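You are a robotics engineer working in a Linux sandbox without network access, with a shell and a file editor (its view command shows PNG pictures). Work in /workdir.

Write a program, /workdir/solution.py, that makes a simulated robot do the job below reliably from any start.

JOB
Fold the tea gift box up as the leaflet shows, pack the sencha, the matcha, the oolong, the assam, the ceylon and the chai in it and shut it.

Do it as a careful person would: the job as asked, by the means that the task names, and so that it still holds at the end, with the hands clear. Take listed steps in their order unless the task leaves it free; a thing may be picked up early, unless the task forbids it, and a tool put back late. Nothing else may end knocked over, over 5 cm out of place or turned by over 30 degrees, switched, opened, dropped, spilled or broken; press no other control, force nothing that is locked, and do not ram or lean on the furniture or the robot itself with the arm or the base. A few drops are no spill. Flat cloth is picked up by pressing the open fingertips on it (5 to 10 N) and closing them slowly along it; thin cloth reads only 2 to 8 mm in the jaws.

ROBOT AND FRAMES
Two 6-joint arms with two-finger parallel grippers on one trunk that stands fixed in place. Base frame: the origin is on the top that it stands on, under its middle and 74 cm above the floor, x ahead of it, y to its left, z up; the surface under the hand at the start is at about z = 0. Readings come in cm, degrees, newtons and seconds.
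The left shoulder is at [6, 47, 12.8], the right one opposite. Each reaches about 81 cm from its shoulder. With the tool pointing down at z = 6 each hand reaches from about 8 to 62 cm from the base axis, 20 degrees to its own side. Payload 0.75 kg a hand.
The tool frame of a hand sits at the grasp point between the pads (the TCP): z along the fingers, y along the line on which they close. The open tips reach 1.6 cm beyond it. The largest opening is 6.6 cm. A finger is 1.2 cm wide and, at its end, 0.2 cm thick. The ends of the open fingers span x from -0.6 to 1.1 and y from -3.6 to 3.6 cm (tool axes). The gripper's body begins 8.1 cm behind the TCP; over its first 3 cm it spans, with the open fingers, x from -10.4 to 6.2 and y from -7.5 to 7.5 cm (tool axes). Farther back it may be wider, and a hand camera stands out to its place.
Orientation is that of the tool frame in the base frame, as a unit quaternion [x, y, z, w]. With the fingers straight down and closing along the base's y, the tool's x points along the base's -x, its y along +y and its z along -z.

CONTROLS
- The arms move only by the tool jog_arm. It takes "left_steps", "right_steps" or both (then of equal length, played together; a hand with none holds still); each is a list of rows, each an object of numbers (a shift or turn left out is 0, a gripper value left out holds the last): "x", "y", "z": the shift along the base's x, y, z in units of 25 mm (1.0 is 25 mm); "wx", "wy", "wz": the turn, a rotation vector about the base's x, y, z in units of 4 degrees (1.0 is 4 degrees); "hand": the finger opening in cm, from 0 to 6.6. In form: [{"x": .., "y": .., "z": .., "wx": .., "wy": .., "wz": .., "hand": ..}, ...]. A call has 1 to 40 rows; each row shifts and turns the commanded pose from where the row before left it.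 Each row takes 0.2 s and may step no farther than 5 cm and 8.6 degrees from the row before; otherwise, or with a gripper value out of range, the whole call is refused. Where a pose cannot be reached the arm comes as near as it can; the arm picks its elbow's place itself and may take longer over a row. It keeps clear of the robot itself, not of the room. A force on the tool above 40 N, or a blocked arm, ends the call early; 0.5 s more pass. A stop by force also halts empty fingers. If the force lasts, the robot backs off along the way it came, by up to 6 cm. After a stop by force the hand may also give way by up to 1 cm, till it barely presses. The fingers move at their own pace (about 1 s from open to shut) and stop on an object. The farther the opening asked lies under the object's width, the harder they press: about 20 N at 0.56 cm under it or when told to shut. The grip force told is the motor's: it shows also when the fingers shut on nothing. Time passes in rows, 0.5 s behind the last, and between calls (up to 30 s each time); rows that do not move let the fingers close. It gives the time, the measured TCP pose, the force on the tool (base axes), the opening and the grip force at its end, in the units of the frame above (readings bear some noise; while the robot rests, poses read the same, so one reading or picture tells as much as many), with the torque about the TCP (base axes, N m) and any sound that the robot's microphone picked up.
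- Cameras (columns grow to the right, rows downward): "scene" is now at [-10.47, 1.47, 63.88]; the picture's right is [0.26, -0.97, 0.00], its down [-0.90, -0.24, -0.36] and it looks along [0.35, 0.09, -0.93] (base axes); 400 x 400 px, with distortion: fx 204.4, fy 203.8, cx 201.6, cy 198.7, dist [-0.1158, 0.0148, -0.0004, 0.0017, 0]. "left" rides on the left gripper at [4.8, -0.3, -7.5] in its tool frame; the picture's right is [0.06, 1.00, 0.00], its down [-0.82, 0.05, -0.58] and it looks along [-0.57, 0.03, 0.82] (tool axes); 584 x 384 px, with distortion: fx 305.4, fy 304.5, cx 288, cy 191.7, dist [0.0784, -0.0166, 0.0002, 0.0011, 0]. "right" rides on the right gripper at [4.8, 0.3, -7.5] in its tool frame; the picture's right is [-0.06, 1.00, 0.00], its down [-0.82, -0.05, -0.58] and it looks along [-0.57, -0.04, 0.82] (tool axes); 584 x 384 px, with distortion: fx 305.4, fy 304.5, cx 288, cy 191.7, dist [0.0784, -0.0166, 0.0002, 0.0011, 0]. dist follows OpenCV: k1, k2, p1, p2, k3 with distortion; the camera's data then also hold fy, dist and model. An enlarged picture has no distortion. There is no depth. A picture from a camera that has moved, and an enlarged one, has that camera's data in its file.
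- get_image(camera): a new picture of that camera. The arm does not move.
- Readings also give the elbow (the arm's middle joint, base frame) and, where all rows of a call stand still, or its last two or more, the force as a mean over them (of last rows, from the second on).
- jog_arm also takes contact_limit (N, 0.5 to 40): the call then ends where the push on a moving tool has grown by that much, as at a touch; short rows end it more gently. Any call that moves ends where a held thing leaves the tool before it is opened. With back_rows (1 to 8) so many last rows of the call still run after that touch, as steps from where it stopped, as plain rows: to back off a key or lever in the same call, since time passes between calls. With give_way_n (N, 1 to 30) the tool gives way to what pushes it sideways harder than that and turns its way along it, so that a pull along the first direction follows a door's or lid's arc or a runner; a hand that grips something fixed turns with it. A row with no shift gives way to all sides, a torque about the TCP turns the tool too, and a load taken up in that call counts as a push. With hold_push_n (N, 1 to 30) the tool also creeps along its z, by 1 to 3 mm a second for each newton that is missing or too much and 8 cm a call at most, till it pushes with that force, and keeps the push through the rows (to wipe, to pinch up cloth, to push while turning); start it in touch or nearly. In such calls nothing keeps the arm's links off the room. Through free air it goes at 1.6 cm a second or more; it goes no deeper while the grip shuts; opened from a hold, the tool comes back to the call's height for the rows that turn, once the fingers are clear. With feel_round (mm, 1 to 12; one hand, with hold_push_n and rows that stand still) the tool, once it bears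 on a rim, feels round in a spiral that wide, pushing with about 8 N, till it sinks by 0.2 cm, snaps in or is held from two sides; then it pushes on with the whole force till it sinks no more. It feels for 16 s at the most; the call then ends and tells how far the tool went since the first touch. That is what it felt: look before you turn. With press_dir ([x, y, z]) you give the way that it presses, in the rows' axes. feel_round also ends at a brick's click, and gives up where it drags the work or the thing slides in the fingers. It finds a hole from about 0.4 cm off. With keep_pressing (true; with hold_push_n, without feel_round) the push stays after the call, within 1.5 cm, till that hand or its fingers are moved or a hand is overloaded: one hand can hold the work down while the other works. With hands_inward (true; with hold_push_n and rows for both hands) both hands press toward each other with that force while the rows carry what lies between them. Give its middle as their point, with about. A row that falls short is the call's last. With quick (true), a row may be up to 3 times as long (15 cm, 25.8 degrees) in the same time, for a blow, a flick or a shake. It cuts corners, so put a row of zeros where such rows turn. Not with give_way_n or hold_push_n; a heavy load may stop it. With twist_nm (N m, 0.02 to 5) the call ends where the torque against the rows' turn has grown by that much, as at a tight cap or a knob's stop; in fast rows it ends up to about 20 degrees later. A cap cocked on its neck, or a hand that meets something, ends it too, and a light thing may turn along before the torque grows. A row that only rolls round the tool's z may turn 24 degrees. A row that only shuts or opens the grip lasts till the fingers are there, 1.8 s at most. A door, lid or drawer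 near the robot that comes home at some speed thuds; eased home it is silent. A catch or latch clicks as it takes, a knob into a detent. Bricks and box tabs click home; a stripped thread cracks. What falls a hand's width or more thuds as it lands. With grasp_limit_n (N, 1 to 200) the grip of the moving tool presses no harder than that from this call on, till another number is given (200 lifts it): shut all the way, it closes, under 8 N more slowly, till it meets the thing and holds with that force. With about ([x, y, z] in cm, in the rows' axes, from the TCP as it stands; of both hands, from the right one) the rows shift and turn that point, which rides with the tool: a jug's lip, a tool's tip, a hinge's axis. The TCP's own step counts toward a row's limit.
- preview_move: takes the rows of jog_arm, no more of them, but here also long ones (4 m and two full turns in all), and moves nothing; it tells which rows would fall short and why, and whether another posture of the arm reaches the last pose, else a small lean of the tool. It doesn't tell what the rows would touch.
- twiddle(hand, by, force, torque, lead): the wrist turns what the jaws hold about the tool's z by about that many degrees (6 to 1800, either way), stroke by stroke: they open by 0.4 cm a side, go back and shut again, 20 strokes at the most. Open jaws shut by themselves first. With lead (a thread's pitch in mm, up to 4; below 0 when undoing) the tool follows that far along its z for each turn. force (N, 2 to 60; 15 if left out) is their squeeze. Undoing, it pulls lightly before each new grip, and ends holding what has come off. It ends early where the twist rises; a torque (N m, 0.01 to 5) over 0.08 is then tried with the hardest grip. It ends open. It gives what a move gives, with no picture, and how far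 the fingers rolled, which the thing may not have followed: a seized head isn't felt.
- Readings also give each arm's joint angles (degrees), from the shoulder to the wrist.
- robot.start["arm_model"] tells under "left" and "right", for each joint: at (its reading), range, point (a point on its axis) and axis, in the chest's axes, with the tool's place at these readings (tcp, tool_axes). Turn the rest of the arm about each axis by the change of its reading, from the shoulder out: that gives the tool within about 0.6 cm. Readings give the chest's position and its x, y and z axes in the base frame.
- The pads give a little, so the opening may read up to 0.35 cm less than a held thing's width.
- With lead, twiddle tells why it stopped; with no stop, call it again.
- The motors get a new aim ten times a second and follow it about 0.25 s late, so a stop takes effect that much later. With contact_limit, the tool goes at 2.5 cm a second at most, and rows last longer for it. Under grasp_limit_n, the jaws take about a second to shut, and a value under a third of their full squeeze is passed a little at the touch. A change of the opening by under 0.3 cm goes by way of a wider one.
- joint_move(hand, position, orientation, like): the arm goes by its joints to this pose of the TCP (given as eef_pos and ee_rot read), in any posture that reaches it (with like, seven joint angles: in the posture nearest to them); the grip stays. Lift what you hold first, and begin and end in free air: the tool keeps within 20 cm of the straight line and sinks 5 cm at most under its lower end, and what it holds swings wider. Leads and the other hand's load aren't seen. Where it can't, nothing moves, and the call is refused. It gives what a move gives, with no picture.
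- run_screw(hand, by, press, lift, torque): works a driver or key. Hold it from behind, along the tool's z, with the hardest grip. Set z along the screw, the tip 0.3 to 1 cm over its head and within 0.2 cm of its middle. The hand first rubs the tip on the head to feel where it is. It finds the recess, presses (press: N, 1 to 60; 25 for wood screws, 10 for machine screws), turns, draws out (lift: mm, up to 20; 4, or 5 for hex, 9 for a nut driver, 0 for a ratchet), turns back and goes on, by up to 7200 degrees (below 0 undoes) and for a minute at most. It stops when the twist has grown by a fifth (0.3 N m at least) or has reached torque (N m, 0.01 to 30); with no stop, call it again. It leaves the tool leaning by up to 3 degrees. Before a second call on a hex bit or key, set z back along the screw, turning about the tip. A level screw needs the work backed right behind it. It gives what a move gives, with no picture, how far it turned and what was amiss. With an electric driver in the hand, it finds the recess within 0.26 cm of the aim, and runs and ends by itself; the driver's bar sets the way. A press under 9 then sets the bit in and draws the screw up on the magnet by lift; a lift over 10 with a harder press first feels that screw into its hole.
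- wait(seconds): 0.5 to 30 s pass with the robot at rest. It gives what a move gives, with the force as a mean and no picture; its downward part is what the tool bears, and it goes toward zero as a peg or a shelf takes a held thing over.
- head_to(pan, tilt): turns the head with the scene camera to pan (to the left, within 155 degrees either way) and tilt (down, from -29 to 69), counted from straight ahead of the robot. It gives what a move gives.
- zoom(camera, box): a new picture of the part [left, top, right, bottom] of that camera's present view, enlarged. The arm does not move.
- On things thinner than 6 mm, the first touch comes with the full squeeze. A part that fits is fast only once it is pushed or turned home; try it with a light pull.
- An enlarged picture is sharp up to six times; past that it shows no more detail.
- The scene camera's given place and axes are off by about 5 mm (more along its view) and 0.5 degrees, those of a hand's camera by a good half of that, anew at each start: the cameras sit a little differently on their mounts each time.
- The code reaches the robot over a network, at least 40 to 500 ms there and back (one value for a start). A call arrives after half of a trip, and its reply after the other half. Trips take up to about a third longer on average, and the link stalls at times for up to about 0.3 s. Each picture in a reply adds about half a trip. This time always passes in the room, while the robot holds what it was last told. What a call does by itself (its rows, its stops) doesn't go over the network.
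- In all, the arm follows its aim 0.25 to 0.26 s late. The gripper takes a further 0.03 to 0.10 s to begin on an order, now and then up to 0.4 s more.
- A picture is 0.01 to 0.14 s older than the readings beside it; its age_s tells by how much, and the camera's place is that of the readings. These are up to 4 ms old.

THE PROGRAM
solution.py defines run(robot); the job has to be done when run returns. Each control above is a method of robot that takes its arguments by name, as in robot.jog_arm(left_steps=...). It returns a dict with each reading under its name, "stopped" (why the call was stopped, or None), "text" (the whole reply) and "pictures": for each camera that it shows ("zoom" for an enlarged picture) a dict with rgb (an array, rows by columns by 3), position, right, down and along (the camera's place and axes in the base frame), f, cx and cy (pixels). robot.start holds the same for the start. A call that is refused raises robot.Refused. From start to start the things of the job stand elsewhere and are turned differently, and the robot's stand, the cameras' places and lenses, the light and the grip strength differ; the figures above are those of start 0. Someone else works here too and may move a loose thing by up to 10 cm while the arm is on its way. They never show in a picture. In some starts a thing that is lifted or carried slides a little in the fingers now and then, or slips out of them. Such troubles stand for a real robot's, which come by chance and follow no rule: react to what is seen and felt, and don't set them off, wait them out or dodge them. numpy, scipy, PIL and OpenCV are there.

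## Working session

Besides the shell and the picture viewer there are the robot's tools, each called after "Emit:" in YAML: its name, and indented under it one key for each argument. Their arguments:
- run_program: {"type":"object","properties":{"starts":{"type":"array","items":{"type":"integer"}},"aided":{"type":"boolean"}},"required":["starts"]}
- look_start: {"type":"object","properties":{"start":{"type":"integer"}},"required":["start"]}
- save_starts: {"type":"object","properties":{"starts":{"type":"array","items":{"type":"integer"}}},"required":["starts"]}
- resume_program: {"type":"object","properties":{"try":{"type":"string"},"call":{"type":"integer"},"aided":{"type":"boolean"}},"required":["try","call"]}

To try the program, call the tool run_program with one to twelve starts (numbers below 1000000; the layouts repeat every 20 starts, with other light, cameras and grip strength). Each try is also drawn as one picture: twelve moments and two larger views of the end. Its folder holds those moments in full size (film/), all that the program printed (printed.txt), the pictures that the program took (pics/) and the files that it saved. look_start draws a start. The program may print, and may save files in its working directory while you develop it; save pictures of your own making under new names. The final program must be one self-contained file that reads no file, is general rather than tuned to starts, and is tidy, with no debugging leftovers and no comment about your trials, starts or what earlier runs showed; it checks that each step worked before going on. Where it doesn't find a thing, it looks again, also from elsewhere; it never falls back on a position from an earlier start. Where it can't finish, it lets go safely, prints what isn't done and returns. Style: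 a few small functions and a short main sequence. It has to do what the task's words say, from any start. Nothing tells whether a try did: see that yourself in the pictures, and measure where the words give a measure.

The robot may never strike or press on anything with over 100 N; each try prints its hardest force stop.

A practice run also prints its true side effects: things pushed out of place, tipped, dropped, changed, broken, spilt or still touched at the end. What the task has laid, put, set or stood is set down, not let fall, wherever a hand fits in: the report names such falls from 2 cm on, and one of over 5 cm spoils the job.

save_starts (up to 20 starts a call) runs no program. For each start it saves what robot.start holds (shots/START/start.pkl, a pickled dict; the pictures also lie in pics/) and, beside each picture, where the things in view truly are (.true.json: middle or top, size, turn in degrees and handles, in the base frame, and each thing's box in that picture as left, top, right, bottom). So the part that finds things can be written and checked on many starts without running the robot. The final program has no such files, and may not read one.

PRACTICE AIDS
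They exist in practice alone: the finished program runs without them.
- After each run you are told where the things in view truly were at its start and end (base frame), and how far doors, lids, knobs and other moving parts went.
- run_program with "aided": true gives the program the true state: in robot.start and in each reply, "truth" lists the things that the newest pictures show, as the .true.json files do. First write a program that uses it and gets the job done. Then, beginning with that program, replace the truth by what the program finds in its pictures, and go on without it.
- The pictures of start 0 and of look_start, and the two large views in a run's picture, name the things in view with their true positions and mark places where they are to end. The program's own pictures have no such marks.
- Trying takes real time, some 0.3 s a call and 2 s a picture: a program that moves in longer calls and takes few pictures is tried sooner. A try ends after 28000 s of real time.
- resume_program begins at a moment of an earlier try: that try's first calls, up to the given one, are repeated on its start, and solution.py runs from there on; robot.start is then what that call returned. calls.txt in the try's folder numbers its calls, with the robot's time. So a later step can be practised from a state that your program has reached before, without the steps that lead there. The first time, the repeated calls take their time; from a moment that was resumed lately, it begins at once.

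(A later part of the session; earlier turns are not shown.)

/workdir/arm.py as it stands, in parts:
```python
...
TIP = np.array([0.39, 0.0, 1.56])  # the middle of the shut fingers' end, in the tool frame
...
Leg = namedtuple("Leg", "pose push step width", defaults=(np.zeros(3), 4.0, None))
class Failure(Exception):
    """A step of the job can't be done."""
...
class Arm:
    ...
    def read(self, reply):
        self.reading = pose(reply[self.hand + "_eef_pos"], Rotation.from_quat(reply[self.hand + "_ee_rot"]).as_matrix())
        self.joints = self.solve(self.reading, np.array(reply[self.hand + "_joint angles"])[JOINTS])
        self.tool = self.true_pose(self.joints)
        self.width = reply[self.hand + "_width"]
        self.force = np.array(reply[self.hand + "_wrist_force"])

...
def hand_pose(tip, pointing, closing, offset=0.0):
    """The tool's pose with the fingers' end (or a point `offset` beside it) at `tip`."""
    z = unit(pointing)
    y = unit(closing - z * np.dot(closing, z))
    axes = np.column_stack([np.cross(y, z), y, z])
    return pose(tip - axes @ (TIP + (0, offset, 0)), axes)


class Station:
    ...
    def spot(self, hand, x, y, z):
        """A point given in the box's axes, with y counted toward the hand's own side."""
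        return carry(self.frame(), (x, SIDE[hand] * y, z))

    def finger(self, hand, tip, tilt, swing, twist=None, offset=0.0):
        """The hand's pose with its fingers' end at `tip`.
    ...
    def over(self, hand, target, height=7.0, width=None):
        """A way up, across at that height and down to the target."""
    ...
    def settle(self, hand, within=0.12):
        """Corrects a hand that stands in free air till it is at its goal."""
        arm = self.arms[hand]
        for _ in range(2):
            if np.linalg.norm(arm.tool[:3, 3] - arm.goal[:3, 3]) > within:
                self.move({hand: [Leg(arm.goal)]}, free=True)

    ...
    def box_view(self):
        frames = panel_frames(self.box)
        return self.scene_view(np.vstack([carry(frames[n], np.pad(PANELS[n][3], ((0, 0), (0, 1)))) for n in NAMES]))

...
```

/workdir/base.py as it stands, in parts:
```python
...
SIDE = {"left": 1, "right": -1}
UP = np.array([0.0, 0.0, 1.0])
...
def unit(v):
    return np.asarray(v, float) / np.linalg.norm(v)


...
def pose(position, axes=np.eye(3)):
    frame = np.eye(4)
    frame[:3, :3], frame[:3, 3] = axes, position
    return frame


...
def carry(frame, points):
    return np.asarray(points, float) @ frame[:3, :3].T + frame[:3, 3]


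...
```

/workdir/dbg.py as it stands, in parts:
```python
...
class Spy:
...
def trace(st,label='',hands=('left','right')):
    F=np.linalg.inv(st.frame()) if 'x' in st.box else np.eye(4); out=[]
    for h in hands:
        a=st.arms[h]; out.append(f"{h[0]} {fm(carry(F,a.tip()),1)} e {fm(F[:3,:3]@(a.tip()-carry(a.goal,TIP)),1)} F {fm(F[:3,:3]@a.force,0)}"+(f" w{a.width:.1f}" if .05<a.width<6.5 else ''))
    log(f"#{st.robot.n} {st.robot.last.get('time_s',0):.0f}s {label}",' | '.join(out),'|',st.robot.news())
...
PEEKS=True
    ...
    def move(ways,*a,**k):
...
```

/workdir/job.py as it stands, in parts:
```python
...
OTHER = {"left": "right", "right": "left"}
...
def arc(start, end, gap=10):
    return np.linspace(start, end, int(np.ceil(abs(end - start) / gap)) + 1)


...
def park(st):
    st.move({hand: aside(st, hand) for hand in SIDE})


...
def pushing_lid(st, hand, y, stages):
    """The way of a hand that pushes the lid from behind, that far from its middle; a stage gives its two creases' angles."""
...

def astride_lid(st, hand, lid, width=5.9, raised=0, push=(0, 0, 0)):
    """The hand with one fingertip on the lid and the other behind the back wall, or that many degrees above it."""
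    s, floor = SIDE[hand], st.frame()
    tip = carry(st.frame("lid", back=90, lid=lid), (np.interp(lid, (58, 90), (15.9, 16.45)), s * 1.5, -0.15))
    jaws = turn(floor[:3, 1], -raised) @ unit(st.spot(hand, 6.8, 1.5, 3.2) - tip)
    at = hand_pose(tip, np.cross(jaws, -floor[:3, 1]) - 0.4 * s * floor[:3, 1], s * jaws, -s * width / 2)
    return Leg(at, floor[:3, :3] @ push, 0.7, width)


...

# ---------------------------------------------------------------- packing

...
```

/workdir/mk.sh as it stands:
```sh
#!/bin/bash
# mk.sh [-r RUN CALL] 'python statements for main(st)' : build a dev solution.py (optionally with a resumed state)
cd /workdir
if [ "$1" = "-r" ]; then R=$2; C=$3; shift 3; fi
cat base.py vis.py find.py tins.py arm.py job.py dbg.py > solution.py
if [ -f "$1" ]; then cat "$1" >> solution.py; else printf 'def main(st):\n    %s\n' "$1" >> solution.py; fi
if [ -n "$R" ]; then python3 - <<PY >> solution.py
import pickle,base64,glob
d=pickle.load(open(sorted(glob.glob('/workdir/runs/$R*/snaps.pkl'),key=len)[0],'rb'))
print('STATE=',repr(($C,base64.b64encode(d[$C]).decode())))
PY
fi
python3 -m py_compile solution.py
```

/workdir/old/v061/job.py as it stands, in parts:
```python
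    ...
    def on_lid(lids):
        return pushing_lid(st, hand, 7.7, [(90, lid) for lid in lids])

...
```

```bash
cd /workdir; cat vis.py find.py tins.py dbg.py e2.py; cat vw.py
```

```text
# ---------------------------------------------------------------- the box

CARD = 0.3


def mirrored(half):
    """The whole outline of a panel from its left half."""
    return half + [(x, -y) for x, y in half[::-1]]


def box_panels():
    """name: (parent, point on the crease, its axis, outline in the flat blank).

    Box axes: x toward the lid, y to the left. The outline's closing edge is the crease."""
    fore, aft = (0, 1, 0), (0, -1, 0)
    panels = {
        "floor": (None, (0, 0), fore, mirrored([(-6.65, 8.15), (6.65, 8.15)])),
        "front": ("floor", (-6.65, 0), fore, mirrored([(-6.65, 8.15), (-11.15, 8.15)])),
        "rim": ("front", (-11.15, 0), fore, mirrored([(-11.15, 7.75), (-11.8, 7.75)])),
        "inner": ("rim", (-11.8, 0), fore, mirrored(
            [(-11.8, 7.75), (-15.95, 7.45), (-15.95, 6.15), (-16.25, 5.95), (-16.25, 2.8), (-15.95, 2.6)])),
        "back": ("floor", (6.65, 0), aft, mirrored([(6.65, 8.07), (11.15, 8.07)])),
        "lid": ("back", (11.15, 0), aft, mirrored([(11.15, 7.7), (23.4, 7.7)])),
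        "flap": ("lid", (23.4, 0), aft, mirrored([(23.4, 7.1), (27.0, 6.0)])),
    }
    pairs = {
        "side": ("floor", (0, 8.15), None, [(-6.3, 8.15), (-6.3, 12.5), (6.3, 12.5), (6.3, 8.15)]),
        "front ear": ("side", (-6.3, 0), fore,
                      [(-6.3, 8.35), (-12.05, 8.35), (-12.05, 11.3), (-10.1, 12.35), (-6.3, 12.35)]),
        "back ear": ("side", (6.3, 0), aft, [(6.3, 8.35), (11.45, 8.35), (11.45, 11.35), (9.6, 12.35), (6.3, 12.35)]),
        "wing": ("lid", (0, 7.7), None, [(11.65, 7.7), (11.9, 8.45), (12.4, 9.2), (13.3, 10.0), (14.45, 10.7),
                                         (15.75, 11.3), (21.25, 11.3), (22.6, 7.7)]),
    }
    for hand, s in SIDE.items():
        for name, (parent, (x, y), axis, outline) in pairs.items():
            parent = f"{hand} side" if parent == "side" else parent
            panels[f"{hand} {name}"] = (parent, (x, s * y), axis or (s, 0, 0), [(u, s * v) for u, v in outline])
    return panels


PANELS = box_panels()
NAMES = list(PANELS)
SLOTS = [[(-6.13, s * 2.6), (-6.13, s * 6.2), (-5.68, s * 6.2), (-5.68, s * 2.6)] for s in (1, -1)]


def panel_frames(state):
    """Where each panel is: 4x4 maps from the flat blank to the table."""
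    frames = {}
    for name, (parent, point, axis, _) in PANELS.items():
        if parent is None:
            frames[name] = pose([state["x"], state["y"], 0], turn(UP, state["yaw"]))
        else:
            frames[name] = frames[parent] @ turn_about([*point, CARD / 2], axis, state[name])
    return frames


def inside(outline, xy):
    """Which of the points lie in the polygon."""
    a = np.array(outline, float)
    b = np.roll(a, -1, 0)
    x, y = xy[:, :1], xy[:, 1:2]
    cross = a[:, 0] + (y - a[:, 1]) * (b[:, 0] - a[:, 0]) / (b[:, 1] - a[:, 1] + 1e-12)
    return (((a[:, 1] > y) != (b[:, 1] > y)) & (x < cross)).sum(1) % 2 == 1


def cut_edges(gap=0.35):
    """Points along the cut edges of the blank: their panel, place and outward direction."""
    found = []
    rings = [(name, PANELS[name][3]) for name in NAMES] + [("floor", slot) for slot in SLOTS]
    for name, ring in rings:
        for a, b in zip(np.array(ring), np.roll(ring, -1, 0)):
            count = max(1, int(np.linalg.norm(b - a) / gap))
            found += [(NAMES.index(name), a + (b - a) * (k + 0.5) / count, s * unit([b[1] - a[1], a[0] - b[0]]))
                      for k in range(count) for s in (1, -1)]
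    panel, point, out = map(np.array, zip(*found))

    def on_card(xy):
        return np.any([inside(PANELS[n][3], xy) for n in NAMES], 0) & ~np.any([inside(s, xy) for s in SLOTS], 0)

    keep = on_card(point - 0.05 * out) & ~on_card(point + 0.05 * out)
    return panel[keep], point[keep], out[keep]


EDGE_PANEL, EDGE_POINT, EDGE_OUT = cut_edges()

# ---------------------------------------------------------------- seeing


class View:
    """A picture with its camera; `place` maps the camera's axes to the table."""

    def __init__(self, picture, shift=np.eye(4)):
        self.rgb = picture["rgb"]
        axes = Rotation.from_matrix(np.column_stack([picture[k] for k in ("right", "down", "along")])).as_matrix()
        self.place = shift @ pose(picture["position"], axes)
        self.lens = np.array([[picture["f"], 0, picture["cx"]], [0, picture.get("fy", picture["f"]), picture["cy"]],
                              [0, 0, 1]], float)
        self.dist = np.array(picture.get("dist", np.zeros(5)), float)
        grey = cv2.GaussianBlur(self.rgb.astype(np.float32) @ np.float32([0.2, 0.35, 0.45]), (0, 0), 0.7)
        self.light = grey / np.percentile(grey, 95)
        dark = cv2.morphologyEx((self.light < 0.2).astype(np.uint8), cv2.MORPH_OPEN, np.ones((9, 9), np.uint8))
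        self.clear = cv2.erode(1 - dark, np.ones((7, 7), np.uint8), borderValue=0).astype(np.float32)

    def pixels(self, points, place=None):
        p = carry(np.linalg.inv(self.place if place is None else place), points)
        xy = np.clip(p[..., :2] / np.maximum(p[..., 2:], 0.1), -1.6, 1.6)
        x, y, r2 = xy[..., 0], xy[..., 1], (xy ** 2).sum(-1)
        k1, k2, p1, p2, k3 = self.dist
        scale = 1 + r2 * (k1 + r2 * (k2 + r2 * k3))
        bent = np.stack([x * scale + 2 * p1 * x * y + p2 * (r2 + 2 * x * x),
                         y * scale + p1 * (r2 + 2 * y * y) + 2 * p2 * x * y], -1)
        return bent * np.diag(self.lens)[:2] + self.lens[:2, 2]

    def on_plane(self, pixels, height):
        xy = cv2.undistortPoints(np.array(pixels, float).reshape(-1, 1, 2), self.lens, self.dist)[:, 0]
        rays = np.column_stack([xy, np.ones(len(xy))]) @ self.place[:3, :3].T
        return self.place[:3, 3] + rays * (height - self.place[2, 3]) / rays[:, 2:]


def sample(image, pixels):
    return map_coordinates(image, [pixels[..., 1], pixels[..., 0]], order=1, cval=0.0)


def visible_edges(state, eye):
    """The cut edges that the box doesn't hide from the eye: their numbers, and which face shows."""
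    frames = panel_frames(state)
    stack = np.array([frames[n] for n in NAMES])
    eyes = np.array([carry(np.linalg.inv(f), eye) for f in stack])
    level = np.where(eyes[EDGE_PANEL, 2] > CARD / 2, CARD, 0.0)
    flat = np.column_stack([EDGE_POINT, level])
    points = np.einsum("nij,nj->ni", stack[EDGE_PANEL, :3, :3], flat) + stack[EDGE_PANEL, :3, 3]
    seen = np.abs(eyes[EDGE_PANEL, 2] - level) > 0.08 * np.linalg.norm(points - eye, axis=1)
    seen &= (EDGE_PANEL != NAMES.index("flap")) | (EDGE_POINT[:, 0] < 25.5) | (points[:, 2] > 2)  # under the leaflet
    for k, name in enumerate(NAMES):
        local = carry(np.linalg.inv(stack[k]), points)
        for face in (0, CARD):
            share = (face - local[:, 2]) / (eyes[k, 2] - local[:, 2] + 1e-9)
            hit = local + share[:, None] * (eyes[k] - local)
            seen &= ~((share > 0.004) & (share < 1) & (EDGE_PANEL != k) & inside(PANELS[name][3], hit))
    return np.flatnonzero(seen), level[seen]


def edge_pixels(view, state, place, which, level):
    """Where these edge points show in the view, and the outward direction there."""
    frames = panel_frames(state)
    stack = np.array([frames[n] for n in NAMES])[EDGE_PANEL[which]]
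    along = EDGE_OUT[which] @ [[0, 1], [-1, 0]]
    flat = np.stack([np.column_stack([EDGE_POINT[which] + 0.1 * d, level]) for d in (0, along, EDGE_OUT[which])])
    at, on, out = view.pixels(np.einsum("nij,knj->kni", stack[:, :3, :3], flat) + stack[:, :3, 3], place)
    normal = (on - at) @ [[0, 1], [-1, 0]]
    normal /= np.linalg.norm(normal, axis=1, keepdims=True) + 1e-9
    return at, normal * np.sign(((out - at) * normal).sum(1, keepdims=True))


def edge_strength(view, at, normal, reach):
    """How sharply the picture turns darker outward, pixel by pixel along each normal."""
    steps = np.arange(-reach - 1, reach + 2)
    path = at[:, None] + steps[None, :, None] * normal[:, None]
    light, clear = sample(view.light, path), sample(view.clear, path)
    drop = (light[:, :-2] - light[:, 2:]) / (light[:, :-2] + light[:, 2:] + 0.25)
    return drop * (clear[:, 1:-1] > 0.99), clear[:, reach + 1] > 0.99


def fit_box(view, state, loose, spread=None, pivot=None):
    """Lays the box's cut edges on the picture.

    `loose` tells how far each named value of the state may be off, `spread` (6x6) how far the camera may be
    shifted and turned (cm, degrees) about `pivot`. Gives the state, the camera's correction, the share of the
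    edges that were found, and the values' covariance."""
    keys = list(loose)
    pivot = view.place[:3, 3] if pivot is None else pivot
    root = block_diag(np.linalg.cholesky(np.eye(6) * 1e-8 if spread is None else spread), *loose.values())

    def unpack(z):
        v = root @ z
        return {**state, **{k: state[k] + d for k, d in zip(keys, v[6:])}}, nudge(v[:6], pivot)

    def linearised(z):
        now, shift = unpack(z)
        edges = visible_edges(now, (shift @ view.place)[:3, 3])
        at, normal = edge_pixels(view, now, shift @ view.place, *edges)
        half = np.array(view.light.shape[::-1]) / 2
        near = (np.abs(at - half) < half + 60).all(1)
        slopes = []
        for step in np.eye(len(z)) * 0.01:
            now, shift = unpack(z + step)
            slopes.append(((edge_pixels(view, now, shift @ view.place, *edges)[0] - at) * normal).sum(1) / 0.01)
        return at[near], normal[near], np.array(slopes).T[near]

    def search(z, scale):
        at, normal, slopes = linearised(z)
        reach = int(np.clip(2.5 * scale * np.percentile(np.linalg.norm(slopes, axis=1), 80), 4, 60))
        drop = np.clip(edge_strength(view, at, normal, reach)[0], 0, 0.12)
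        drop = gaussian_filter1d(maximum_filter1d(drop, 1 + 2 * (reach // 12), axis=1), 0.7 + reach / 20, axis=1)
        tries = np.random.default_rng(0).normal(size=(4000, len(z))) * scale
        offsets = np.clip(np.rint(tries @ slopes.T).astype(int), -reach, reach) + reach
        score = drop[np.arange(len(at)), offsets].sum(1) - 0.05 * ((z + tries) ** 2).sum(1)
        return z + tries[np.argsort(-score)[:4]]

    def polish(z):
        for reach in (12, 8, 5, 3, 3):
            at, normal, slopes = linearised(z)
            drop, clear = edge_strength(view, at, normal, reach)
            steps = np.arange(-reach, reach + 1)
            best = np.clip((np.minimum(drop, 0.1 + 0.2 * drop) * (1 - 0.4 * np.abs(steps) / reach)).argmax(1), 1, 2 * reach - 1)
            a, b, c = (drop[np.arange(len(at)), best + k] for k in (-1, 0, 1))
            off = steps[best] + np.clip((a - c) / (2 * (a - 2 * b + c) - 1e-9), -1, 1)
            move = np.zeros(len(z))
            for _ in range(6):
                weight = (b > 0.025) / (1 + ((off - slopes @ move) / max(0.8, reach / 4)) ** 2) ** 2 / 4
                info = slopes.T @ (slopes * weight[:, None]) + np.eye(len(z))
                move = np.linalg.solve(info, slopes.T @ (weight * off) - z)
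            z = z + move
        found = (b > 0.025) & (np.abs(off - slopes @ move) < 1.2)
        return found.sum() - 0.3 * (clear & ~found).sum() - z @ z / 2, z, found.sum(), clear.sum(), info

    zero = np.zeros(len(root))
    starts = [zero] + [search(z, 0.3)[0] for z in search(zero, 1.0)]
    _, z, found, shown, info = max(map(polish, starts), key=lambda result: result[0])
    return (*unpack(z), (int(found), int(shown)), root @ np.linalg.inv(info) @ root.T)


def find_blank(view):
    """Roughly where the flat blank lies: its outline is slid and turned over a plan of the table."""
    cell, span = 0.5, 60
    grid = np.stack(np.meshgrid(np.arange(-30, 80, cell), np.arange(-60, 60, cell), [CARD], indexing="ij"), -1)[:, :, 0]
    plan = sample(np.clip(view.light, 0.4, 1.1), view.pixels(grid)).astype(np.float32)
    rises = np.gradient(cv2.GaussianBlur(plan, (0, 0), 1.2))
    best = []
    for yaw in range(-45, 46, 3):
        axes = turn(UP, yaw)[:2, :2]
        rows, columns = (np.rint(EDGE_POINT @ axes.T / cell).astype(int) + span).T
        score = 0
        for rise, out in zip(rises, (EDGE_OUT @ axes.T).T):
            outline = np.zeros((2 * span + 1, 2 * span + 1), np.float32)
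            np.add.at(outline, (rows, columns), -out)
            score = score + cv2.filter2D(np.clip(rise, -0.04, 0.04), -1, outline, borderType=cv2.BORDER_CONSTANT)
        best.append((score.max(), yaw, *grid[np.unravel_index(score.argmax(), score.shape)][:2]))
    _, yaw, x, y = max(best)
    return {"x": x, "y": y, "yaw": yaw}



# ---------------------------------------------------------------- seeing the tins

TIN_WIDTH, TIN_HEIGHT = 3.8, 1.9
LID_TINTS = {"sencha": (-0.6, -0.4), "matcha": (-0.06, 0.1), "oolong": (1.1, -0.25),
             "assam": (0.32, -0.3), "ceylon": (-0.45, 0.6), "chai": (0.4, 0.55)}  # log red/green and blue/green


def find_discs(view, middle, reach, height=TIN_HEIGHT):
    """Level discs of a tin's size at that height, the roundest first: roundness (to 1), foot, tint against the table."""
    cell = 0.12
    steps = np.arange(-reach, reach, cell)
    grid = np.stack(np.meshgrid(middle[0] + steps, middle[1] + steps, [height], indexing="ij"), -1)[:, :, 0]
    plan = cv2.remap(view.rgb, view.pixels(grid).astype(np.float32), None, cv2.INTER_LINEAR, borderMode=cv2.BORDER_REPLICATE)
    plan = np.log(cv2.GaussianBlur(plan.astype(np.float32), (0, 0), 0.7) + 4)
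    rises = np.gradient(plan, axis=0) + 1j * np.gradient(plan, axis=1)
    edges = (rises ** 2).sum(-1) / ((np.abs(rises) ** 2).sum(-1) + 0.006)  # doubled angles: either way round
    steps = np.arange(-20, 21) * cell
    around = steps[:, None] + 1j * steps
    arcs = []
    for angle in np.arange(8) * np.pi / 4:
        ring = np.exp(-0.5 * ((np.abs(around) - 1.8) / 0.13) ** 2) * (np.abs(np.angle(around / np.exp(1j * angle))) < np.pi / 8)
        ring = ring / ring.sum() * np.exp(2j * np.angle(around))
        arcs.append(sum(cv2.filter2D(part(edges), -1, part(ring), borderType=cv2.BORDER_CONSTANT) for part in (np.real, np.imag)))
    score = np.sort(arcs, 0)[1:6].mean(0)
    tints = plan[..., ::2] - plan[..., 1:2]
    table = np.median(tints[plan[..., 1] > np.median(plan[..., 1])], 0)
    lid = np.argwhere(np.abs(around) < 1.45) - 20
    discs = []
    for peak in np.argwhere((score == cv2.dilate(score, np.ones((25, 25)))) & (score > 0.2)):
        cells = tuple(np.clip(peak + lid, 0, len(plan) - 1).T)
        unlettered = plan[cells].sum(1) <= np.median(plan[cells].sum(1))
        discs.append((score[tuple(peak)], grid[tuple(peak)] - TIN_HEIGHT * UP, tints[cells][unlettered].mean(0) - table))
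    return sorted(discs, key=lambda disc: -disc[0])


def name_tins(discs):
    """The feet of those tins that are among the discs, by their names."""
    misfit = np.array([[0.5 * np.linalg.norm(tint - lid) - roundness for roundness, _, tint in discs] + [-0.3] * len(LID_TINTS)
                       for lid in LID_TINTS.values()])
    return {name: discs[k][1] for name, k in zip(LID_TINTS, linear_sum_assignment(misfit)[1]) if k < len(discs)}
def draw(view,state,shift=np.eye(4),col=(255,0,0),im=None,k=1):
    if im is None: im=cv2.resize((255*(view.rgb/255.)**.7).astype(np.uint8),None,fx=k,fy=k,interpolation=cv2.INTER_CUBIC)
    place=shift@view.place
    at,n=edge_pixels(view,state,place,*visible_edges(state,place[:3,3]))
    for p in at: cv2.circle(im,tuple(np.rint((p+.5)*k-.5).astype(int)),1 if k>1 else 0,col,-1)
    return im
def true_state(truth,state=None):
    s=dict(state or {n:0. for n in NAMES[1:]})
    M={'front wall':'front','wall top':'rim','inner wall':'inner','back wall':'back','lid flap':'flap','left lid wing':'left wing','right lid wing':'right wing'}
    for t in truth or []:
        if t['name']=='tea gift box': s.update(x=t['centre'][0],y=t['centre'][1],yaw=t['yaw']+90)
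        elif 'now' in t: n=t['name'][13:]; s[M.get(n,n)]=t['now']
    return s
import pickle
np.set_printoptions(precision=2,suppress=True,linewidth=200)
def fm(v,n=2): return ','.join(f'{x:.{n}f}' for x in v)
def log(*a):
    with open('log.txt','a') as f: print(*a,file=f)
SHORT={'left side':'LS','right side':'RS','left front ear':'LFE','right front ear':'RFE','left back ear':'LBE','right back ear':'RBE','left wing':'LW','right wing':'RW'}
def brief(s,old=None): return ' '.join(f'{SHORT.get(k,k)}={v:.1f}' if k in('x','y') else f'{SHORT.get(k,k)}={v:.0f}' for k,v in s.items() if abs(v-(old or {}).get(k,0))>(.12 if k in('x','y') else 1.4 if k!='yaw' else .6))
class Spy:
    """wraps robot: counts calls, keeps truth"""
    def __init__(s,robot): s.robot=robot; s.start=robot.start; s.n=0; s.Refused=robot.Refused; s.true=true_state(robot.start.get('truth')); s.last=robot.start; s.seen={}; s.told={}; s.views=[]; s.things={}
    def __getattr__(s,name):
        def call(**kw):
            s.n+=1; r=getattr(s.robot,name)(**kw)
            if name=='preview_move': return r
            s.last={**s.last,**r}
            s.true=true_state(r.get('truth'),s.true); s.seen={k:v for k,v in true_state(r.get('truth'),{'_':0}).items() if k!='_'}
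            s.things.update({t['name']:t for t in r.get('truth') or []})
            extra=[l for l in r['text'].split('\n') if l and not l.startswith(('time_s','left','right','chest','head','stopped','stops so','taken')) and 'times; it has' not in l]
            if 'short' in r['text'] or 'near' in r['text']: log('  TEXT',[l for l in r['text'].split('\n') if 'short' in l or 'near' in l])
            pass
            if r.get('stopped'): log('  STOP',r['stopped'][:150])
            if extra and name not in('zoom',): log('  ',str(extra)[:200])
            return r
        return call
    def news(s):
        t=brief(s.seen,s.told); 
        for k in s.seen:
            if brief({k:s.seen[k]},s.told): s.told[k]=s.seen[k]
        return t
def trace(st,label='',hands=('left','right')):
    F=np.linalg.inv(st.frame()) if 'x' in st.box else np.eye(4); out=[]
    for h in hands:
        a=st.arms[h]; out.append(f"{h[0]} {fm(carry(F,a.tip()),1)} e {fm(F[:3,:3]@(a.tip()-carry(a.goal,TIP)),1)} F {fm(F[:3,:3]@a.force,0)}"+(f" w{a.width:.1f}" if .05<a.width<6.5 else ''))
    log(f"#{st.robot.n} {st.robot.last.get('time_s',0):.0f}s {label}",' | '.join(out),'|',st.robot.news())
SNAPS={}
def snap(st):
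    SNAPS[st.robot.n]=pickle.dumps(({k:v for k,v in st.__dict__.items() if k not in('robot','arms','overview') and not callable(v)},{h:a.__dict__ for h,a in st.arms.items()},st.robot.true,{k:v for k,v in st.overview.__dict__.items() if k in('place','lens','dist')}))
TRUST=True
PEEKS=True
FINE=0
PEEK=None
def fine(n,p=None):
    global FINE,PEEK; FINE=n; PEEK=p
def peek(st,p):
    if isinstance(p,str): return st.hand_view(p)
    st.scene_view(carry(st.frame(),np.array(p[:3])+p[3]*np.array([[1,1,0],[-1,-1,0],[1,-1,0],[-1,1,0]])))
def begin(robot):
    robot=Spy(robot)
    if STATE is None or robot.start['time_s']<5:
        st=Station(robot)
    else:
        import base64
        d,arms,true,ov=pickle.loads(base64.b64decode(STATE[1])); robot.n=STATE[0]; robot.true=true
        st=Station.__new__(Station); st.clicks=0; st.__dict__.update(d); st.robot=robot; st.arms={}
        st.overview=View.__new__(View); st.overview.__dict__.update(ov,light=np.zeros((400,400)))
        for h,a in arms.items(): st.arms[h]=Arm.__new__(Arm); st.arms[h].__dict__.update(a)
    mv,cal,look,sv,hv=st.move,st.calibrate,st.look,st.scene_view,st.hand_view
    def move(ways,*a,**k):
        if FINE and len(ways)==1 and len(list(ways.values())[0])>1 and 'FAKE' not in globals():
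            (h,way),=ways.items(); groups=[]
            for leg in way:
                if groups and leg is groups[-1][-1]: groups[-1].append(leg)
                else: groups.append([leg])
            groups=[sum(groups[i:i+FINE],[]) for i in range(0,len(groups),FINE)]
            for g in groups:
                try: r=mv({h:g},*a,**(k if g is groups[-1] else {x:v for x,v in k.items() if x!='free'}))
                finally:
                    if PEEK: peek(st,PEEK)
                    trace(st,'.',[h]); snap(st)
                if r: break
            return r
        try: return mv(ways,*a,**k)
        finally: trace(st,'',list(ways)); snap(st)
    def calibrate(h):
        r=cal(h); log(f'#{robot.n} cal {h}',r[0],'shift',fm(r[1],1),'stray',fm(r[2],1)); snap(st); return r
    def truth():
        t=dict(robot.true)
        if hasattr(st,'offset'):
            for k,d in st.offset.items(): t[k]+=d
        return t
    def keep(v,kind):
        if robot.true.get('x') and not hasattr(st,'offset') and not np.allclose(st.scene_shift,np.eye(4)): st.offset={k:st.box[k]-robot.true[k] for k in('x','y','yaw')}
        robot.views.append(dict(n=robot.n,kind=kind,rgb=v.rgb,place=v.place,lens=v.lens,dist=v.dist,box=dict(st.box),true=truth(),seen=list(robot.seen),things=dict(robot.things),tools={h:(a.tool,a.width) for h,a in st.arms.items()})); return v
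    def look2(*a,**k):
        before=dict(st.box); r=look(*a,**k); t=truth(); asked=list(a[0]) if a else []
        if 'x' in t and 'FAKE' not in globals():
            robot.views[-1].update(asked=asked,moved=k.get('moved',.4),fit=dict(st.box))
            off={k:st.box[k]-t[k] for k in robot.seen}
            bad=max(abs(off.get('x',0)),abs(off.get('y',0)),abs(off.get('yaw',0))/5.5)>.45
            log(f'#{robot.n} look{" BAD" if bad else ""}',r,robot.news(),'| off',brief({k:v for k,v in off.items() if k in asked+['x','y','yaw']}),'| unseen',brief({k:st.box[k] for k in asked if k not in robot.seen}))
            if TRUST: st.box.update({k:t[k] for k in robot.seen if bad or k not in('x','y','yaw')})
        else: log(f'#{robot.n} look',r,brief(st.box))
        snap(st); return r
    st.move,st.calibrate,st.look=move,calibrate,look2
    st.scene_view=lambda p:keep(sv(p),'scene'); st.hand_view=lambda h:keep(hv(h),h)
    return st
def logged(f):
    def g(st,*a):
        tag=f.__name__+' '+' '.join(x for x in a if isinstance(x,str)); log(f'== {tag} #{st.robot.n}')
        try: return f(st,*a)
        except Failure as e: log(f'!! {tag}: {e}'); raise
    g.__name__=f.__name__; return g
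for _n in 'lift_ear wedge_side straighten_ear fold_side seesaw fold_front_ear sweep_back_ear raise_front roll_front lock_front raise_back fold_flap fold_wing shut_lid pack_tin pick_tin set_tin_down back_off'.split(): globals()[_n]=logged(globals()[_n])
_survey=survey
def survey(st):
    tins=_survey(st)
    if 'FAKE' in globals(): return fake.survey(st)
    T={k:np.array([*(np.array(st.robot.things[k]['centre'][:2])+[st.offset['x'],st.offset['y']]),0]) for k in LID_TINTS if k in st.robot.things} if hasattr(st,'offset') else {}
    bad=[k for k in T if k not in tins or np.linalg.norm(tins[k][:2]-T[k][:2])>1.2]
    log(f'#{st.robot.n} survey','BAD '+' '.join(bad) if bad else '',' '.join(f"{k[:2]}({fm(carry(np.linalg.inv(st.frame()),v)[:2],1)})" for k,v in (T or tins).items()))
    if TRUST: tins.update({k:T[k] for k in bad})
    return tins
def run(robot):
    st=begin(robot)
    try: main(st); log('DONE')
    except Failure as e: log('FAILURE',e)
    finally: pickle.dump(SNAPS,open('snaps.pkl','wb')); pickle.dump(st.robot.views,open('views.pkl','wb'))
STATE=None
def main(st):
    get_ready(st); fold_sides(st); fold_front(st); fold_back(st); pack_tins(st); shut_box(st)
"""helpers for saved views"""
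import sys,pickle,glob,numpy as np,cv2,re
sys.path.insert(0,'/workdir')
def views(pat):
    out=[]
    for d in sorted(glob.glob(f'/workdir/runs/{pat}')):
        try: V=pickle.load(open(d+'/views.pkl','rb'))
        except FileNotFoundError: continue
        steps=[(int(l.split('#')[-1]),' '.join(l.split()[1:-1])) for l in open(d+'/log.txt') if l.startswith('==')]
        for v in V:
            v['run']=d.split('/')[-1]; v['step']=([s for n,s in steps if n<v['n']] or ['ready'])[-1]; out.append(v)
    return out
def mkview(S,v):
    P=v['place']; return S.View(dict(rgb=v['rgb'],position=P[:3,3],right=P[:3,0],down=P[:3,1],along=P[:3,2],f=v['lens'][0,0],fy=v['lens'][1,1],cx=v['lens'][0,2],cy=v['lens'][1,2],dist=v['dist']))
def sheet(ims,cols,H,name='/tmp/m0.png',labels=None):
    ims=[cv2.resize(i,(H,H) if abs(i.shape[0]-i.shape[1])<60 else (int(H*i.shape[1]/i.shape[0]),H),interpolation=cv2.INTER_AREA).copy() for i in ims]
    for i,l in zip(ims,labels or []): cv2.putText(i,l,(3,12),0,.42,(255,255,0),1)
    rows=[np.hstack(ims[i:i+cols]) for i in range(0,len(ims),cols)]; W=max(r.shape[1] for r in rows)
    cv2.imwrite(name,np.vstack([np.pad(r,((0,0),(0,W-r.shape[1]),(0,0))) for r in rows])[:,:,::-1])
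def bright(rgb): return (255*np.clip(rgb/np.percentile(rgb,99),0,1)**.8).astype(np.uint8)
```

```bash
cd /workdir; sed -n 310,340p job.py; cat runs/065_start0/log.txt | tail -30; cat fake.py | head -80
```

```text
    frame = np.linalg.inv(st.frame()) @ st.frame("inner", front=front, rim=min(roll, 96), inner=max(roll - 96, 0))
    inner = carry(frame, (-15.35, 0, -0.1))
    outer = inner - (3.4, 0, 2.8) if height is None else np.array([-6.8, 0, height])
    (x, _, z), (dx, _, dz) = outer, inner - outer
    width = np.hypot(dx, dz)
    at = across_wall(st, hand, x, z, -np.degrees(np.arctan2(dz, dx)), np.interp(roll, (80, 150), (0, 20)), -width / 2)
    return Leg(at, -UP * 4 * np.sin(np.radians(roll)), 0.5, width - 0.4 * roll / 180 * (height is not None))


def roll_front(st, hand):
    """One finger rolls the inner wall over the ears while the other backs the front wall; then the jaws close on both."""
    arm, other = st.arms[hand], OTHER[hand]
    st.clicks = 0
    pinch_side(st, other, 3.5)
    st.move({other: bending(st, other, f"{other} side", [{f"{other} side": 90}])})
    st.box[f"{other} side"] = 90
    st.look(["front", "rim"])
    front, roll = st.box["front"], st.box["rim"] + st.box["inner"]
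    start = astride(st, hand, front - 10, roll - 15)
    stages = [(front, roll), (65, max(roll, 48)), (85, max(roll, 55))]
    stages += [(90, *stage) for stage in ((75, 4.0), (90, 3.7), (105, 3.3), (120, 2.8), (135, 2.3), (150, 1.9)) if stage[0] > roll]
    st.move({hand: st.over(hand, start.pose, 9, start.width) + [astride(st, hand, *stage) for stage in stages]})
    for rock in (7, 12, 16):
        z = carry(np.linalg.inv(st.frame()), arm.tip())[2] + 0.1
        way = [Leg(across_wall(st, hand, x, z, tilt), step=0.3, width=0)
               for x, tilt in ((-5.8, 10), (-6.1, 2), (-6.3, -rock), (-6.3, -rock), (-6.3, 0))]
        st.move({hand: way + way[-1:] * 2})  # rocking lifts the tabs over the floor
        if arm.width < 1.15:
            return lock_front(st, hand)
        st.move({hand: [Leg(arm.goal, width=2.8)] * 2 + [astride(st, hand, 90, 150, 2.0)]})
    raise Failure("the inner wall doesn't come down")
== shut_lid right #253
#254 607s  l -5.7,3.8,6.2 e 0.1,0.3,-0.1 F 2,4,1 | r 18.1,-9.7,1.1 e 0.3,0.3,0.3 F 1,0,2 | x=12.6 y=8.5 yaw=-3 RW=98 rim=87 front=89 inner=92 LS=89 flap=74 RBE=86
#255 608s  r 17.9,-9.8,0.8 e 0.1,0.2,-0.0 F 1,2,0 | 
#256 609s  l -5.7,3.7,6.2 e 0.1,0.2,-0.2 F -1,1,0 | 
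#257 610s  l -5.7,3.6,6.2 e 0.1,0.1,-0.1 F -1,-1,-1 | 
#258 612s  l -6.1,3.7,5.0 e -0.3,0.2,-0.2 F 0,-1,7 | 
#259 620s  r 0.1,-6.2,9.2 e 0.3,-0.2,-0.3 F -0,-7,0 | y=8.7 yaw=-2 lid=58 LW=98 RS=89
#260 620s over l -6.3,3.7,4.9 e -0.5,0.2,-0.2 F -2,0,8 | r 0.1,-6.2,9.2 e 0.3,-0.2,-0.3 F -0,-7,0 | 
#261 625s  r 5.0,-1.7,5.5 e 0.4,-0.2,0.3 F -4,-7,2 w5.9 | back=90 lid=56 RBE=90
#262 625s astride 5 l -6.1,3.7,4.9 e -0.3,0.2,-0.2 F -1,0,8 | r 5.0,-1.7,5.5 e 0.4,-0.2,0.3 F -4,-7,2 w5.9 | 
#263 629s  l -7.1,1.0,10.9 e -0.0,-0.0,0.5 F 2,5,-0 | LBE=91
#264 630s  l -7.1,0.9,10.8 e 0.0,-0.1,0.4 F 1,2,0 | 
#265 631s  l -7.1,0.9,10.6 e 0.0,-0.1,0.3 F 0,3,2 | 
#266 632s  r 4.8,-1.7,4.7 e 0.2,-0.2,-0.3 F 6,9,-1 w5.9 | lid=67
#267 632s before flap l -7.0,0.9,10.6 e 0.1,-0.1,0.2 F 1,2,1 | r 4.8,-1.7,4.7 e 0.2,-0.2,-0.3 F 6,9,-1 w5.9 | 
#268 635s  l -4.9,1.0,7.8 e -0.8,0.0,-0.2 F -6,-3,1 | x=12.8 yaw=-3 flap=82 back=85 lid=75 LBE=89
#269 635s flap pushed l -4.9,1.0,7.8 e -0.8,0.0,-0.2 F -6,-3,1 | r 5.1,-1.9,4.6 e 0.5,-0.4,-0.4 F 6,7,-1 w5.9 | 
#270 638s  l -5.7,0.7,5.9 e -0.8,-0.3,0.4 F -5,-1,10 | r 5.3,-1.8,4.9 e 1.1,-0.3,0.5 F 6,2,7 w6.0 | flap=80 lid=78
#271 639s  l -5.9,1.1,5.8 e -0.1,0.1,-0.0 F 3,4,0 | r 5.3,-1.6,5.1 e 1.1,-0.1,0.9 F 6,3,10 w5.9 | 
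#272 641s  l -8.5,1.5,8.7 e -0.1,0.0,-0.1 F 0,-1,-4 | r 4.8,-1.6,4.9 e 0.6,-0.1,0.7 F 1,0,3 w5.9 | back=91 flap=71
#273 641s tucked l -8.5,1.5,8.7 e -0.1,0.0,-0.1 F 0,-1,-4 | r 4.8,-1.6,4.9 e 0.6,-0.1,0.7 F 1,0,3 w5.9 | 
#274 645s  r 4.8,-1.6,4.5 e 0.6,-0.1,0.7 F 2,-2,18 w6.0 | lid=85 flap=38
#275 647s  r 4.4,-1.9,7.3 e 0.2,-0.4,-0.5 F 0,1,-4 w5.9 | x=12.6 yaw=-4 lid=67 flap=58 back=84
#276 650s  l 11.0,26.3,12.4 e 0.4,0.3,0.4 F -3,0,-2 | r 13.1,-32.2,12.3 e -0.0,-0.2,0.3 F 4,4,-0 w5.9 | y=8.3 yaw=-6 lid=48 RBE=89
#277 650s end l 11.0,26.3,12.4 e 0.4,0.3,0.4 F -3,0,-2 | r 13.1,-32.2,12.3 e -0.0,-0.2,0.3 F 4,4,-0 w5.9 | 
#279 657s end l 11.0,26.3,12.4 e 0.4,0.3,0.4 F -3,0,-2 | r 13.1,-32.2,12.3 e -0.0,-0.2,0.3 F 4,4,-0 w5.9 | 
DONE
"""kinematic stand-in for the robot with clearance checks: fake.py START... (uses solution.py)"""
import pickle,numpy as np,sys,os,json,inspect
from scipy.spatial.transform import Rotation
from scipy.spatial import cKDTree
class Refused(Exception): pass
def blk(x,y,z,n=(3,3,3)): return np.stack(np.meshgrid(*[np.linspace(*r,k) for r,k in zip((x,y,z),n)]),-1).reshape(-1,3)
def cloud(w):
    P=[]
    for s in (1,-1):
        for t in np.linspace(0,1,8):
            z=1.56-7.2*t; P.append(blk((-.1-2.3*t,.88+1.2*t),(w/2+.7*t,w/2+.2+3.05*t),(z,z),(2,2,1))*[1,s,1])
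        P.append(blk((-1.5,2),(w/2+.7,w/2+4.2),(-6.5,-8.1),(2,2,2))*[1,s,1])
    P+=[blk((-2.5,3.2),(-5.2,5.2),(-8.1,-11),(3,6,2)),blk((-10.4,-3),(-2.2,2.2),(-8.1,-12.5),(4,3,3)),blk((3,6.2),(-2,2),(-7.5,-10),(2,3,2)),blk((-2.8,2.8),(-2.8,2.8),(-12,-21),(2,2,5))]
    return np.vstack(P)
class Fake:
    Refused=Refused
    def __init__(s,S,n=1):
        s.S=S; s.start=pickle.load(open(f'/workdir/shots/{n}/start.pkl','rb')); T=json.load(open(f'/workdir/shots/{n}/pics/000_scene.true.json'))['things']
        s.box=S.true_state(T); s.tins={t['name']:np.array(t['centre']) for t in T if t['name'] in('sencha','matcha','oolong','assam','ceylon','chai')}
        s.F0=np.linalg.inv(S.panel_frames(s.box)['floor'])
        s.r=dict(s.start); s.r['text']=''; s.r['heard']='click, click'; s.arms={h:S.Arm(h,s.start) for h in S.SIDE}; s.t=0; s.held=None; s.trail=[]; s.warn={}; s.all={}
    def note(s,k,v,lim):
        if v<lim: s.warn[k]=min(v,s.warn.get(k,1e9))
    def set(s,h,T):
        a=s.arms[h]; q=a.solve(T,a.joints); A=a.chain(q)[0]; e=s.S.between(A,T)
        s.note(h+' UNREACHED',-np.abs(e).max(),-.1); s.note(h+' jump',-np.abs(q-a.joints).max(),-22)
        s.note(h+' q5',q[4],18); s.note(h+' limit',np.minimum(q-a.range[:,0],a.range[:,1]-q).min(),8)
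        a.aim=T; a.joints=q; s.r[h+'_eef_pos']=list(A[:3,3]); s.r[h+'_ee_rot']=list(Rotation.from_matrix(A[:3,:3]).as_quat()); s.r[h+'_joint angles']=list(np.insert(q,2,0))
    def check(s,goals):
        C={}
        for h in s.arms:
            T=goals[h]; w=s.r[h+'_width']; L=cloud(w); C[h]=P=s.S.carry(T,L)
            s.note(h+' table',P[(L[:,2]<-1)&(P[:,0]>-3),2].min(initial=9),.6)
            for k,c in s.tins.items():
                if k==getattr(s,'held',None): continue
                if s.t>60 and c[1]>20: c=np.array([c[0],max(c[1],29.5-.25*c[0])])
                s.note(h+' '+k,np.maximum(np.linalg.norm(P[:,:2]-c[:2],axis=1)-1.9,P[:,2]-1.9).min(),.2)
            B=s.S.carry(s.F0,P); m=(np.abs(B[:,1])<21)&(B[:,2]<27); s.note(h+' leaflet',((26.5-B[m,0])*.81+B[m,2]*.59).min(initial=9),1.5)
            t=np.clip(P[:,2]/60,0,1); s.note(h+' pole',(np.hypot(P[:,0]+14*t,P[:,1])-np.where(P[:,2]<3,4.5,2.5)).min(),3.5)
        s.note('hands',cKDTree(C['left']).query(C['right'])[0].min(),2.)
    def reply(s):
        s.r['time_s']=round(s.t,1)
        if s.warn:
            fr=[f for f in inspect.stack() if f.filename.endswith('solution.py') and f.function not in('move','call','<lambda>','settle')]
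            key='<'.join(f'{f.function}:{f.lineno}' for f in fr[:2] if f.function not in('main','run','g'))
            print(' ',key,' '.join(f'{k} {v:.1f};' for k,v in s.warn.items())); s.warn={}
        return dict(s.r)
    def jog_arm(s,left_steps=None,right_steps=None,**k):
        n=len(left_steps or right_steps); assert n<=40
        for i in range(n):
            for h,rows in (('left',left_steps),('right',right_steps)):
                if not rows: continue
                row=rows[i]; assert len(rows)==n
                v=np.array([row.get(k,0) for k in ('x','y','z','wx','wy','wz')])*[2.5,2.5,2.5,4,4,4]
                assert np.linalg.norm(v[:3])<=5 and np.linalg.norm(v[3:])<=8.6
                a=s.arms[h]; s.set(h,s.S.nudge(v,a.aim[:3,3])@a.aim)
                if 'hand' in row:
                    s.r[h+'_width']=row['hand']; p=s.S.carry(a.aim,s.S.TIP)
                    if row['hand']>4 and getattr(s,'held',None): s.tins[s.held]=p*[1,1,0]; s.held=None
                    for k,c in s.survey(None).items():
                        if row['hand']==0 and s.t>300 and np.linalg.norm(c-p)<1.2: s.held=k; s.r[h+'_width']=3.6
            s.check({h:a.aim for h,a in s.arms.items()})
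        s.t+=.2*n+.8
        return s.reply()
    def joint_move(s,hand,position,orientation,**k):
        s.arms[hand].joints=s.arms[hand].solve(s.S.pose(position,Rotation.from_quat(orientation).as_matrix()),s.arms[hand].joints)
        s.set(hand,s.S.pose(position,Rotation.from_quat(orientation).as_matrix())); s.t+=2; return s.reply()
    def preview_move(s,**k): return {'text':'every row is in reach'}
    def zoom(s,**k): s.t+=1.2; return s.reply()|{'pictures':{'zoom':s.start['pictures']['scene']}}
    def get_image(s,**k): s.t+=1.2; return s.reply()
    def survey(s,st):
        return {k:np.array([c[0],max(c[1],29.5-.25*c[0]) if c[1]>20 else c[1],0]) for k,c in s.tins.items()}
    def __getattr__(s,n): return lambda **k: s.reply()
if __name__=='__main__':
    sys.path.insert(0,'/workdir'); import solution as S
    os.makedirs('/tmp/f',exist_ok=True); os.chdir('/tmp/f')
    S.fit_box=lambda view,state,loose,spread=None,pivot=None:(state,np.eye(4),(200,200),np.eye(6+len(loose))*1e-3)
    S.STIFFNESS=S.STIFFNESS*1e4; S.LAG=S.LAG*0; init=S.Arm.__init__
    def init2(a,*x): init(a,*x); a.sag=a.sag*0
    S.Arm.__init__=init2; S.find_discs=lambda v,m,*a:[(1,np.array(m,float),np.zeros(2))]; S.STATE=None; S.FAKE=True
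```

```bash
cd /workdir; mkdir -p old/v065; cp base.py vis.py find.py tins.py arm.py job.py dbg.py old/v065/
python3 - <<'E'
s=open('job.py').read()
a=s.index('def astride_lid'); b=s.index('# ---------------------------------------------------------------- packing')
new='''def on_lid(st, hand, lid, x, y, toward, width=None, push=(0, 0, 0)):
    """A hand that leans to its own side, with one fingertip on the lid and the other at or toward a point (x, z) of the box."""
    s, floor = SIDE[hand], st.frame()[:3, :3]
    tip = carry(st.frame("lid", back=90, lid=lid), (x, s * y, -0.15))
    span = st.spot(hand, toward[0], y, toward[1]) - tip
    width, sense = width or np.linalg.norm(span), np.sign(span @ floor[:, 0])
    jaws = sense * unit(span)
    at = hand_pose(tip, np.cross(floor[:, 1], jaws) - 0.4 * s * floor[:, 1], s * jaws, -sense * s * width / 2)
    return Leg(at, floor @ push, 0.7, width)


def over_flap(st, hand, lid, flap, width=None):
    """A hand astride the lid's front edge, with its outer fingertip on the flap."""
    frame = np.linalg.inv(st.frame()) @ st.frame("flap", back=90, lid=lid, flap=flap)
    return on_lid(st, hand, lid, 20.7, 3.5, carry(frame, (25.8, 0, 0))[::2], width)


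def bring_lid_over(st, hand):
    """Pushes the lid over till its wings are in, while the other hand pins the front wall; ends behind the back wall."""
    other = OTHER[hand]
    back, lid = max(st.box["back"] - 8, 17), np.clip(st.box["lid"] - 8, 0, 45)
    stages = [(b, lid) for b in arc(back + 9, 90)] + [(90, angle) for angle in arc(lid, 56)]
    beside, under = (pushing_lid(st, hand, y, [(back, lid)])[0] for y in (10, 6.8))
    pin = st.finger(other, st.spot(other, -5.8, 3.5, 5.13), 42, -80, 10)
    st.move({other: st.over(other, pose(1.2 * UP) @ pin, width=0), hand: st.over(hand, beside.pose, width=0)}, free=True)
    st.settle(hand, 0.25)
    st.settle(other)
    st.move({other: [Leg(pin, step=0.6), Leg(pin, -12 * UP)]})
    st.move({hand: [under] + pushing_lid(st, hand, 6, stages)})
    way = [on_lid(st, hand, 56, 15.9, 1.5, (8.1, 5.4), width) for width in np.linspace(0.1, 5.9, 9)]
    st.move({hand: way + [on_lid(st, hand, 58, 15.9, 1.5, (6.6, 3.2), 5.9)]})
    if PEEKS: st.box_view(); trace(st, 'astride')
    if np.linalg.norm(st.arms[hand].tip() - carry(st.arms[hand].goal, TIP)) > 1.4:
        raise Failure("the lid catches on a wall")
    st.move({other: [Leg(pose(-6.5 * pin[:3, 2]) @ pin, step=1.5)]})


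def shut_lid(st, hand):
    """While one hand backs the box, the other squeezes the flap under the lid, leads it in and presses the lid home."""
    other, flap = OTHER[hand], st.box["flap"]
    bring_lid_over(st, hand)
    above = over_flap(st, other, 48, flap - 5, 6)
    st.move({other: st.over(other, above.pose, 11.5, 6)}, free=True)
    st.settle(other, 0.2)
    st.move({other: [over_flap(st, other, lid, flap - 5, 6) for lid in (56, 65)]})
    if PEEKS: st.box_view(); trace(st, 'before flap')
    wide, narrow = (over_flap(st, other, 65, angle).width for angle in (flap - 15, 122))
    st.move({other: [over_flap(st, other, 65, np.interp(width, (narrow, wide), (122, flap - 15)), width)
                     for width in np.linspace(5.6, narrow, 8)]})
    if PEEKS: st.box_view(); trace(st, 'squeezed')
    st.move({other: [over_flap(st, other, lid, 122, narrow) for lid in (69, 73, 77)]})
    if PEEKS: st.box_view(); trace(st, 'lowered')
    st.move({other: [on_lid(st, other, 78, 20.7, 3.5, point) for point in ((-5.9, 5.5), (-6.4, 5.6), (-7.0, 5.7), (-7.8, 5.8))]})
    if PEEKS: st.box_view(); trace(st, 'released')
    home = on_lid(st, other, 91.5, 20.7, 3.5, (-7.8, 4.6), 5.2, (0, 0, -3))
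    st.move({other: [home] * 14})
    if PEEKS: st.box_view(); trace(st, 'pressed')
    st.move({hand: [Leg(pose(4 * UP + st.frame()[:3, 0]) @ st.arms[hand].goal, step=1)]})
    st.move({other: [Leg(pose(4 * UP) @ home.pose, step=0.7)]})
    park(st)
    st.box.update(back=90, lid=90, flap=90)


'''
open('job.py','w').write(s[:a]+new+s[b:])
E
./mk.sh e2.py; sed -n 80,120p fake.py; python3 fake.py 0 15 4 | grep -E "shut_lid|bring_lid|start|=="
```

```text
    S.Arm.__init__=init2; S.find_discs=lambda v,m,*a:[(1,np.array(m,float),np.zeros(2))]; S.STATE=None; S.FAKE=True
    for n in sys.argv[1:] or [1]:
        open('log.txt','w'); print('start',n); f=Fake(S,int(n)); S.find_blank=lambda v:{k:f.box[k] for k in('x','y','yaw')}; S.fake=f; S.run(f); print('time %.0f'%f.t, [l for l in open('log.txt') if 'FAIL' in l])
start 0
  bring_lid_over:1063<shut_lid:1079 left jump -25.6;
start 15
  bring_lid_over:1063<shut_lid:1079 left jump -25.6;
start 4
  bring_lid_over:1063<shut_lid:1079 left jump -25.6; right leaflet 1.2;
  bring_lid_over:1066<shut_lid:1079 right leaflet 1.2;
  bring_lid_over:1067<shut_lid:1079 right leaflet 1.3;
```

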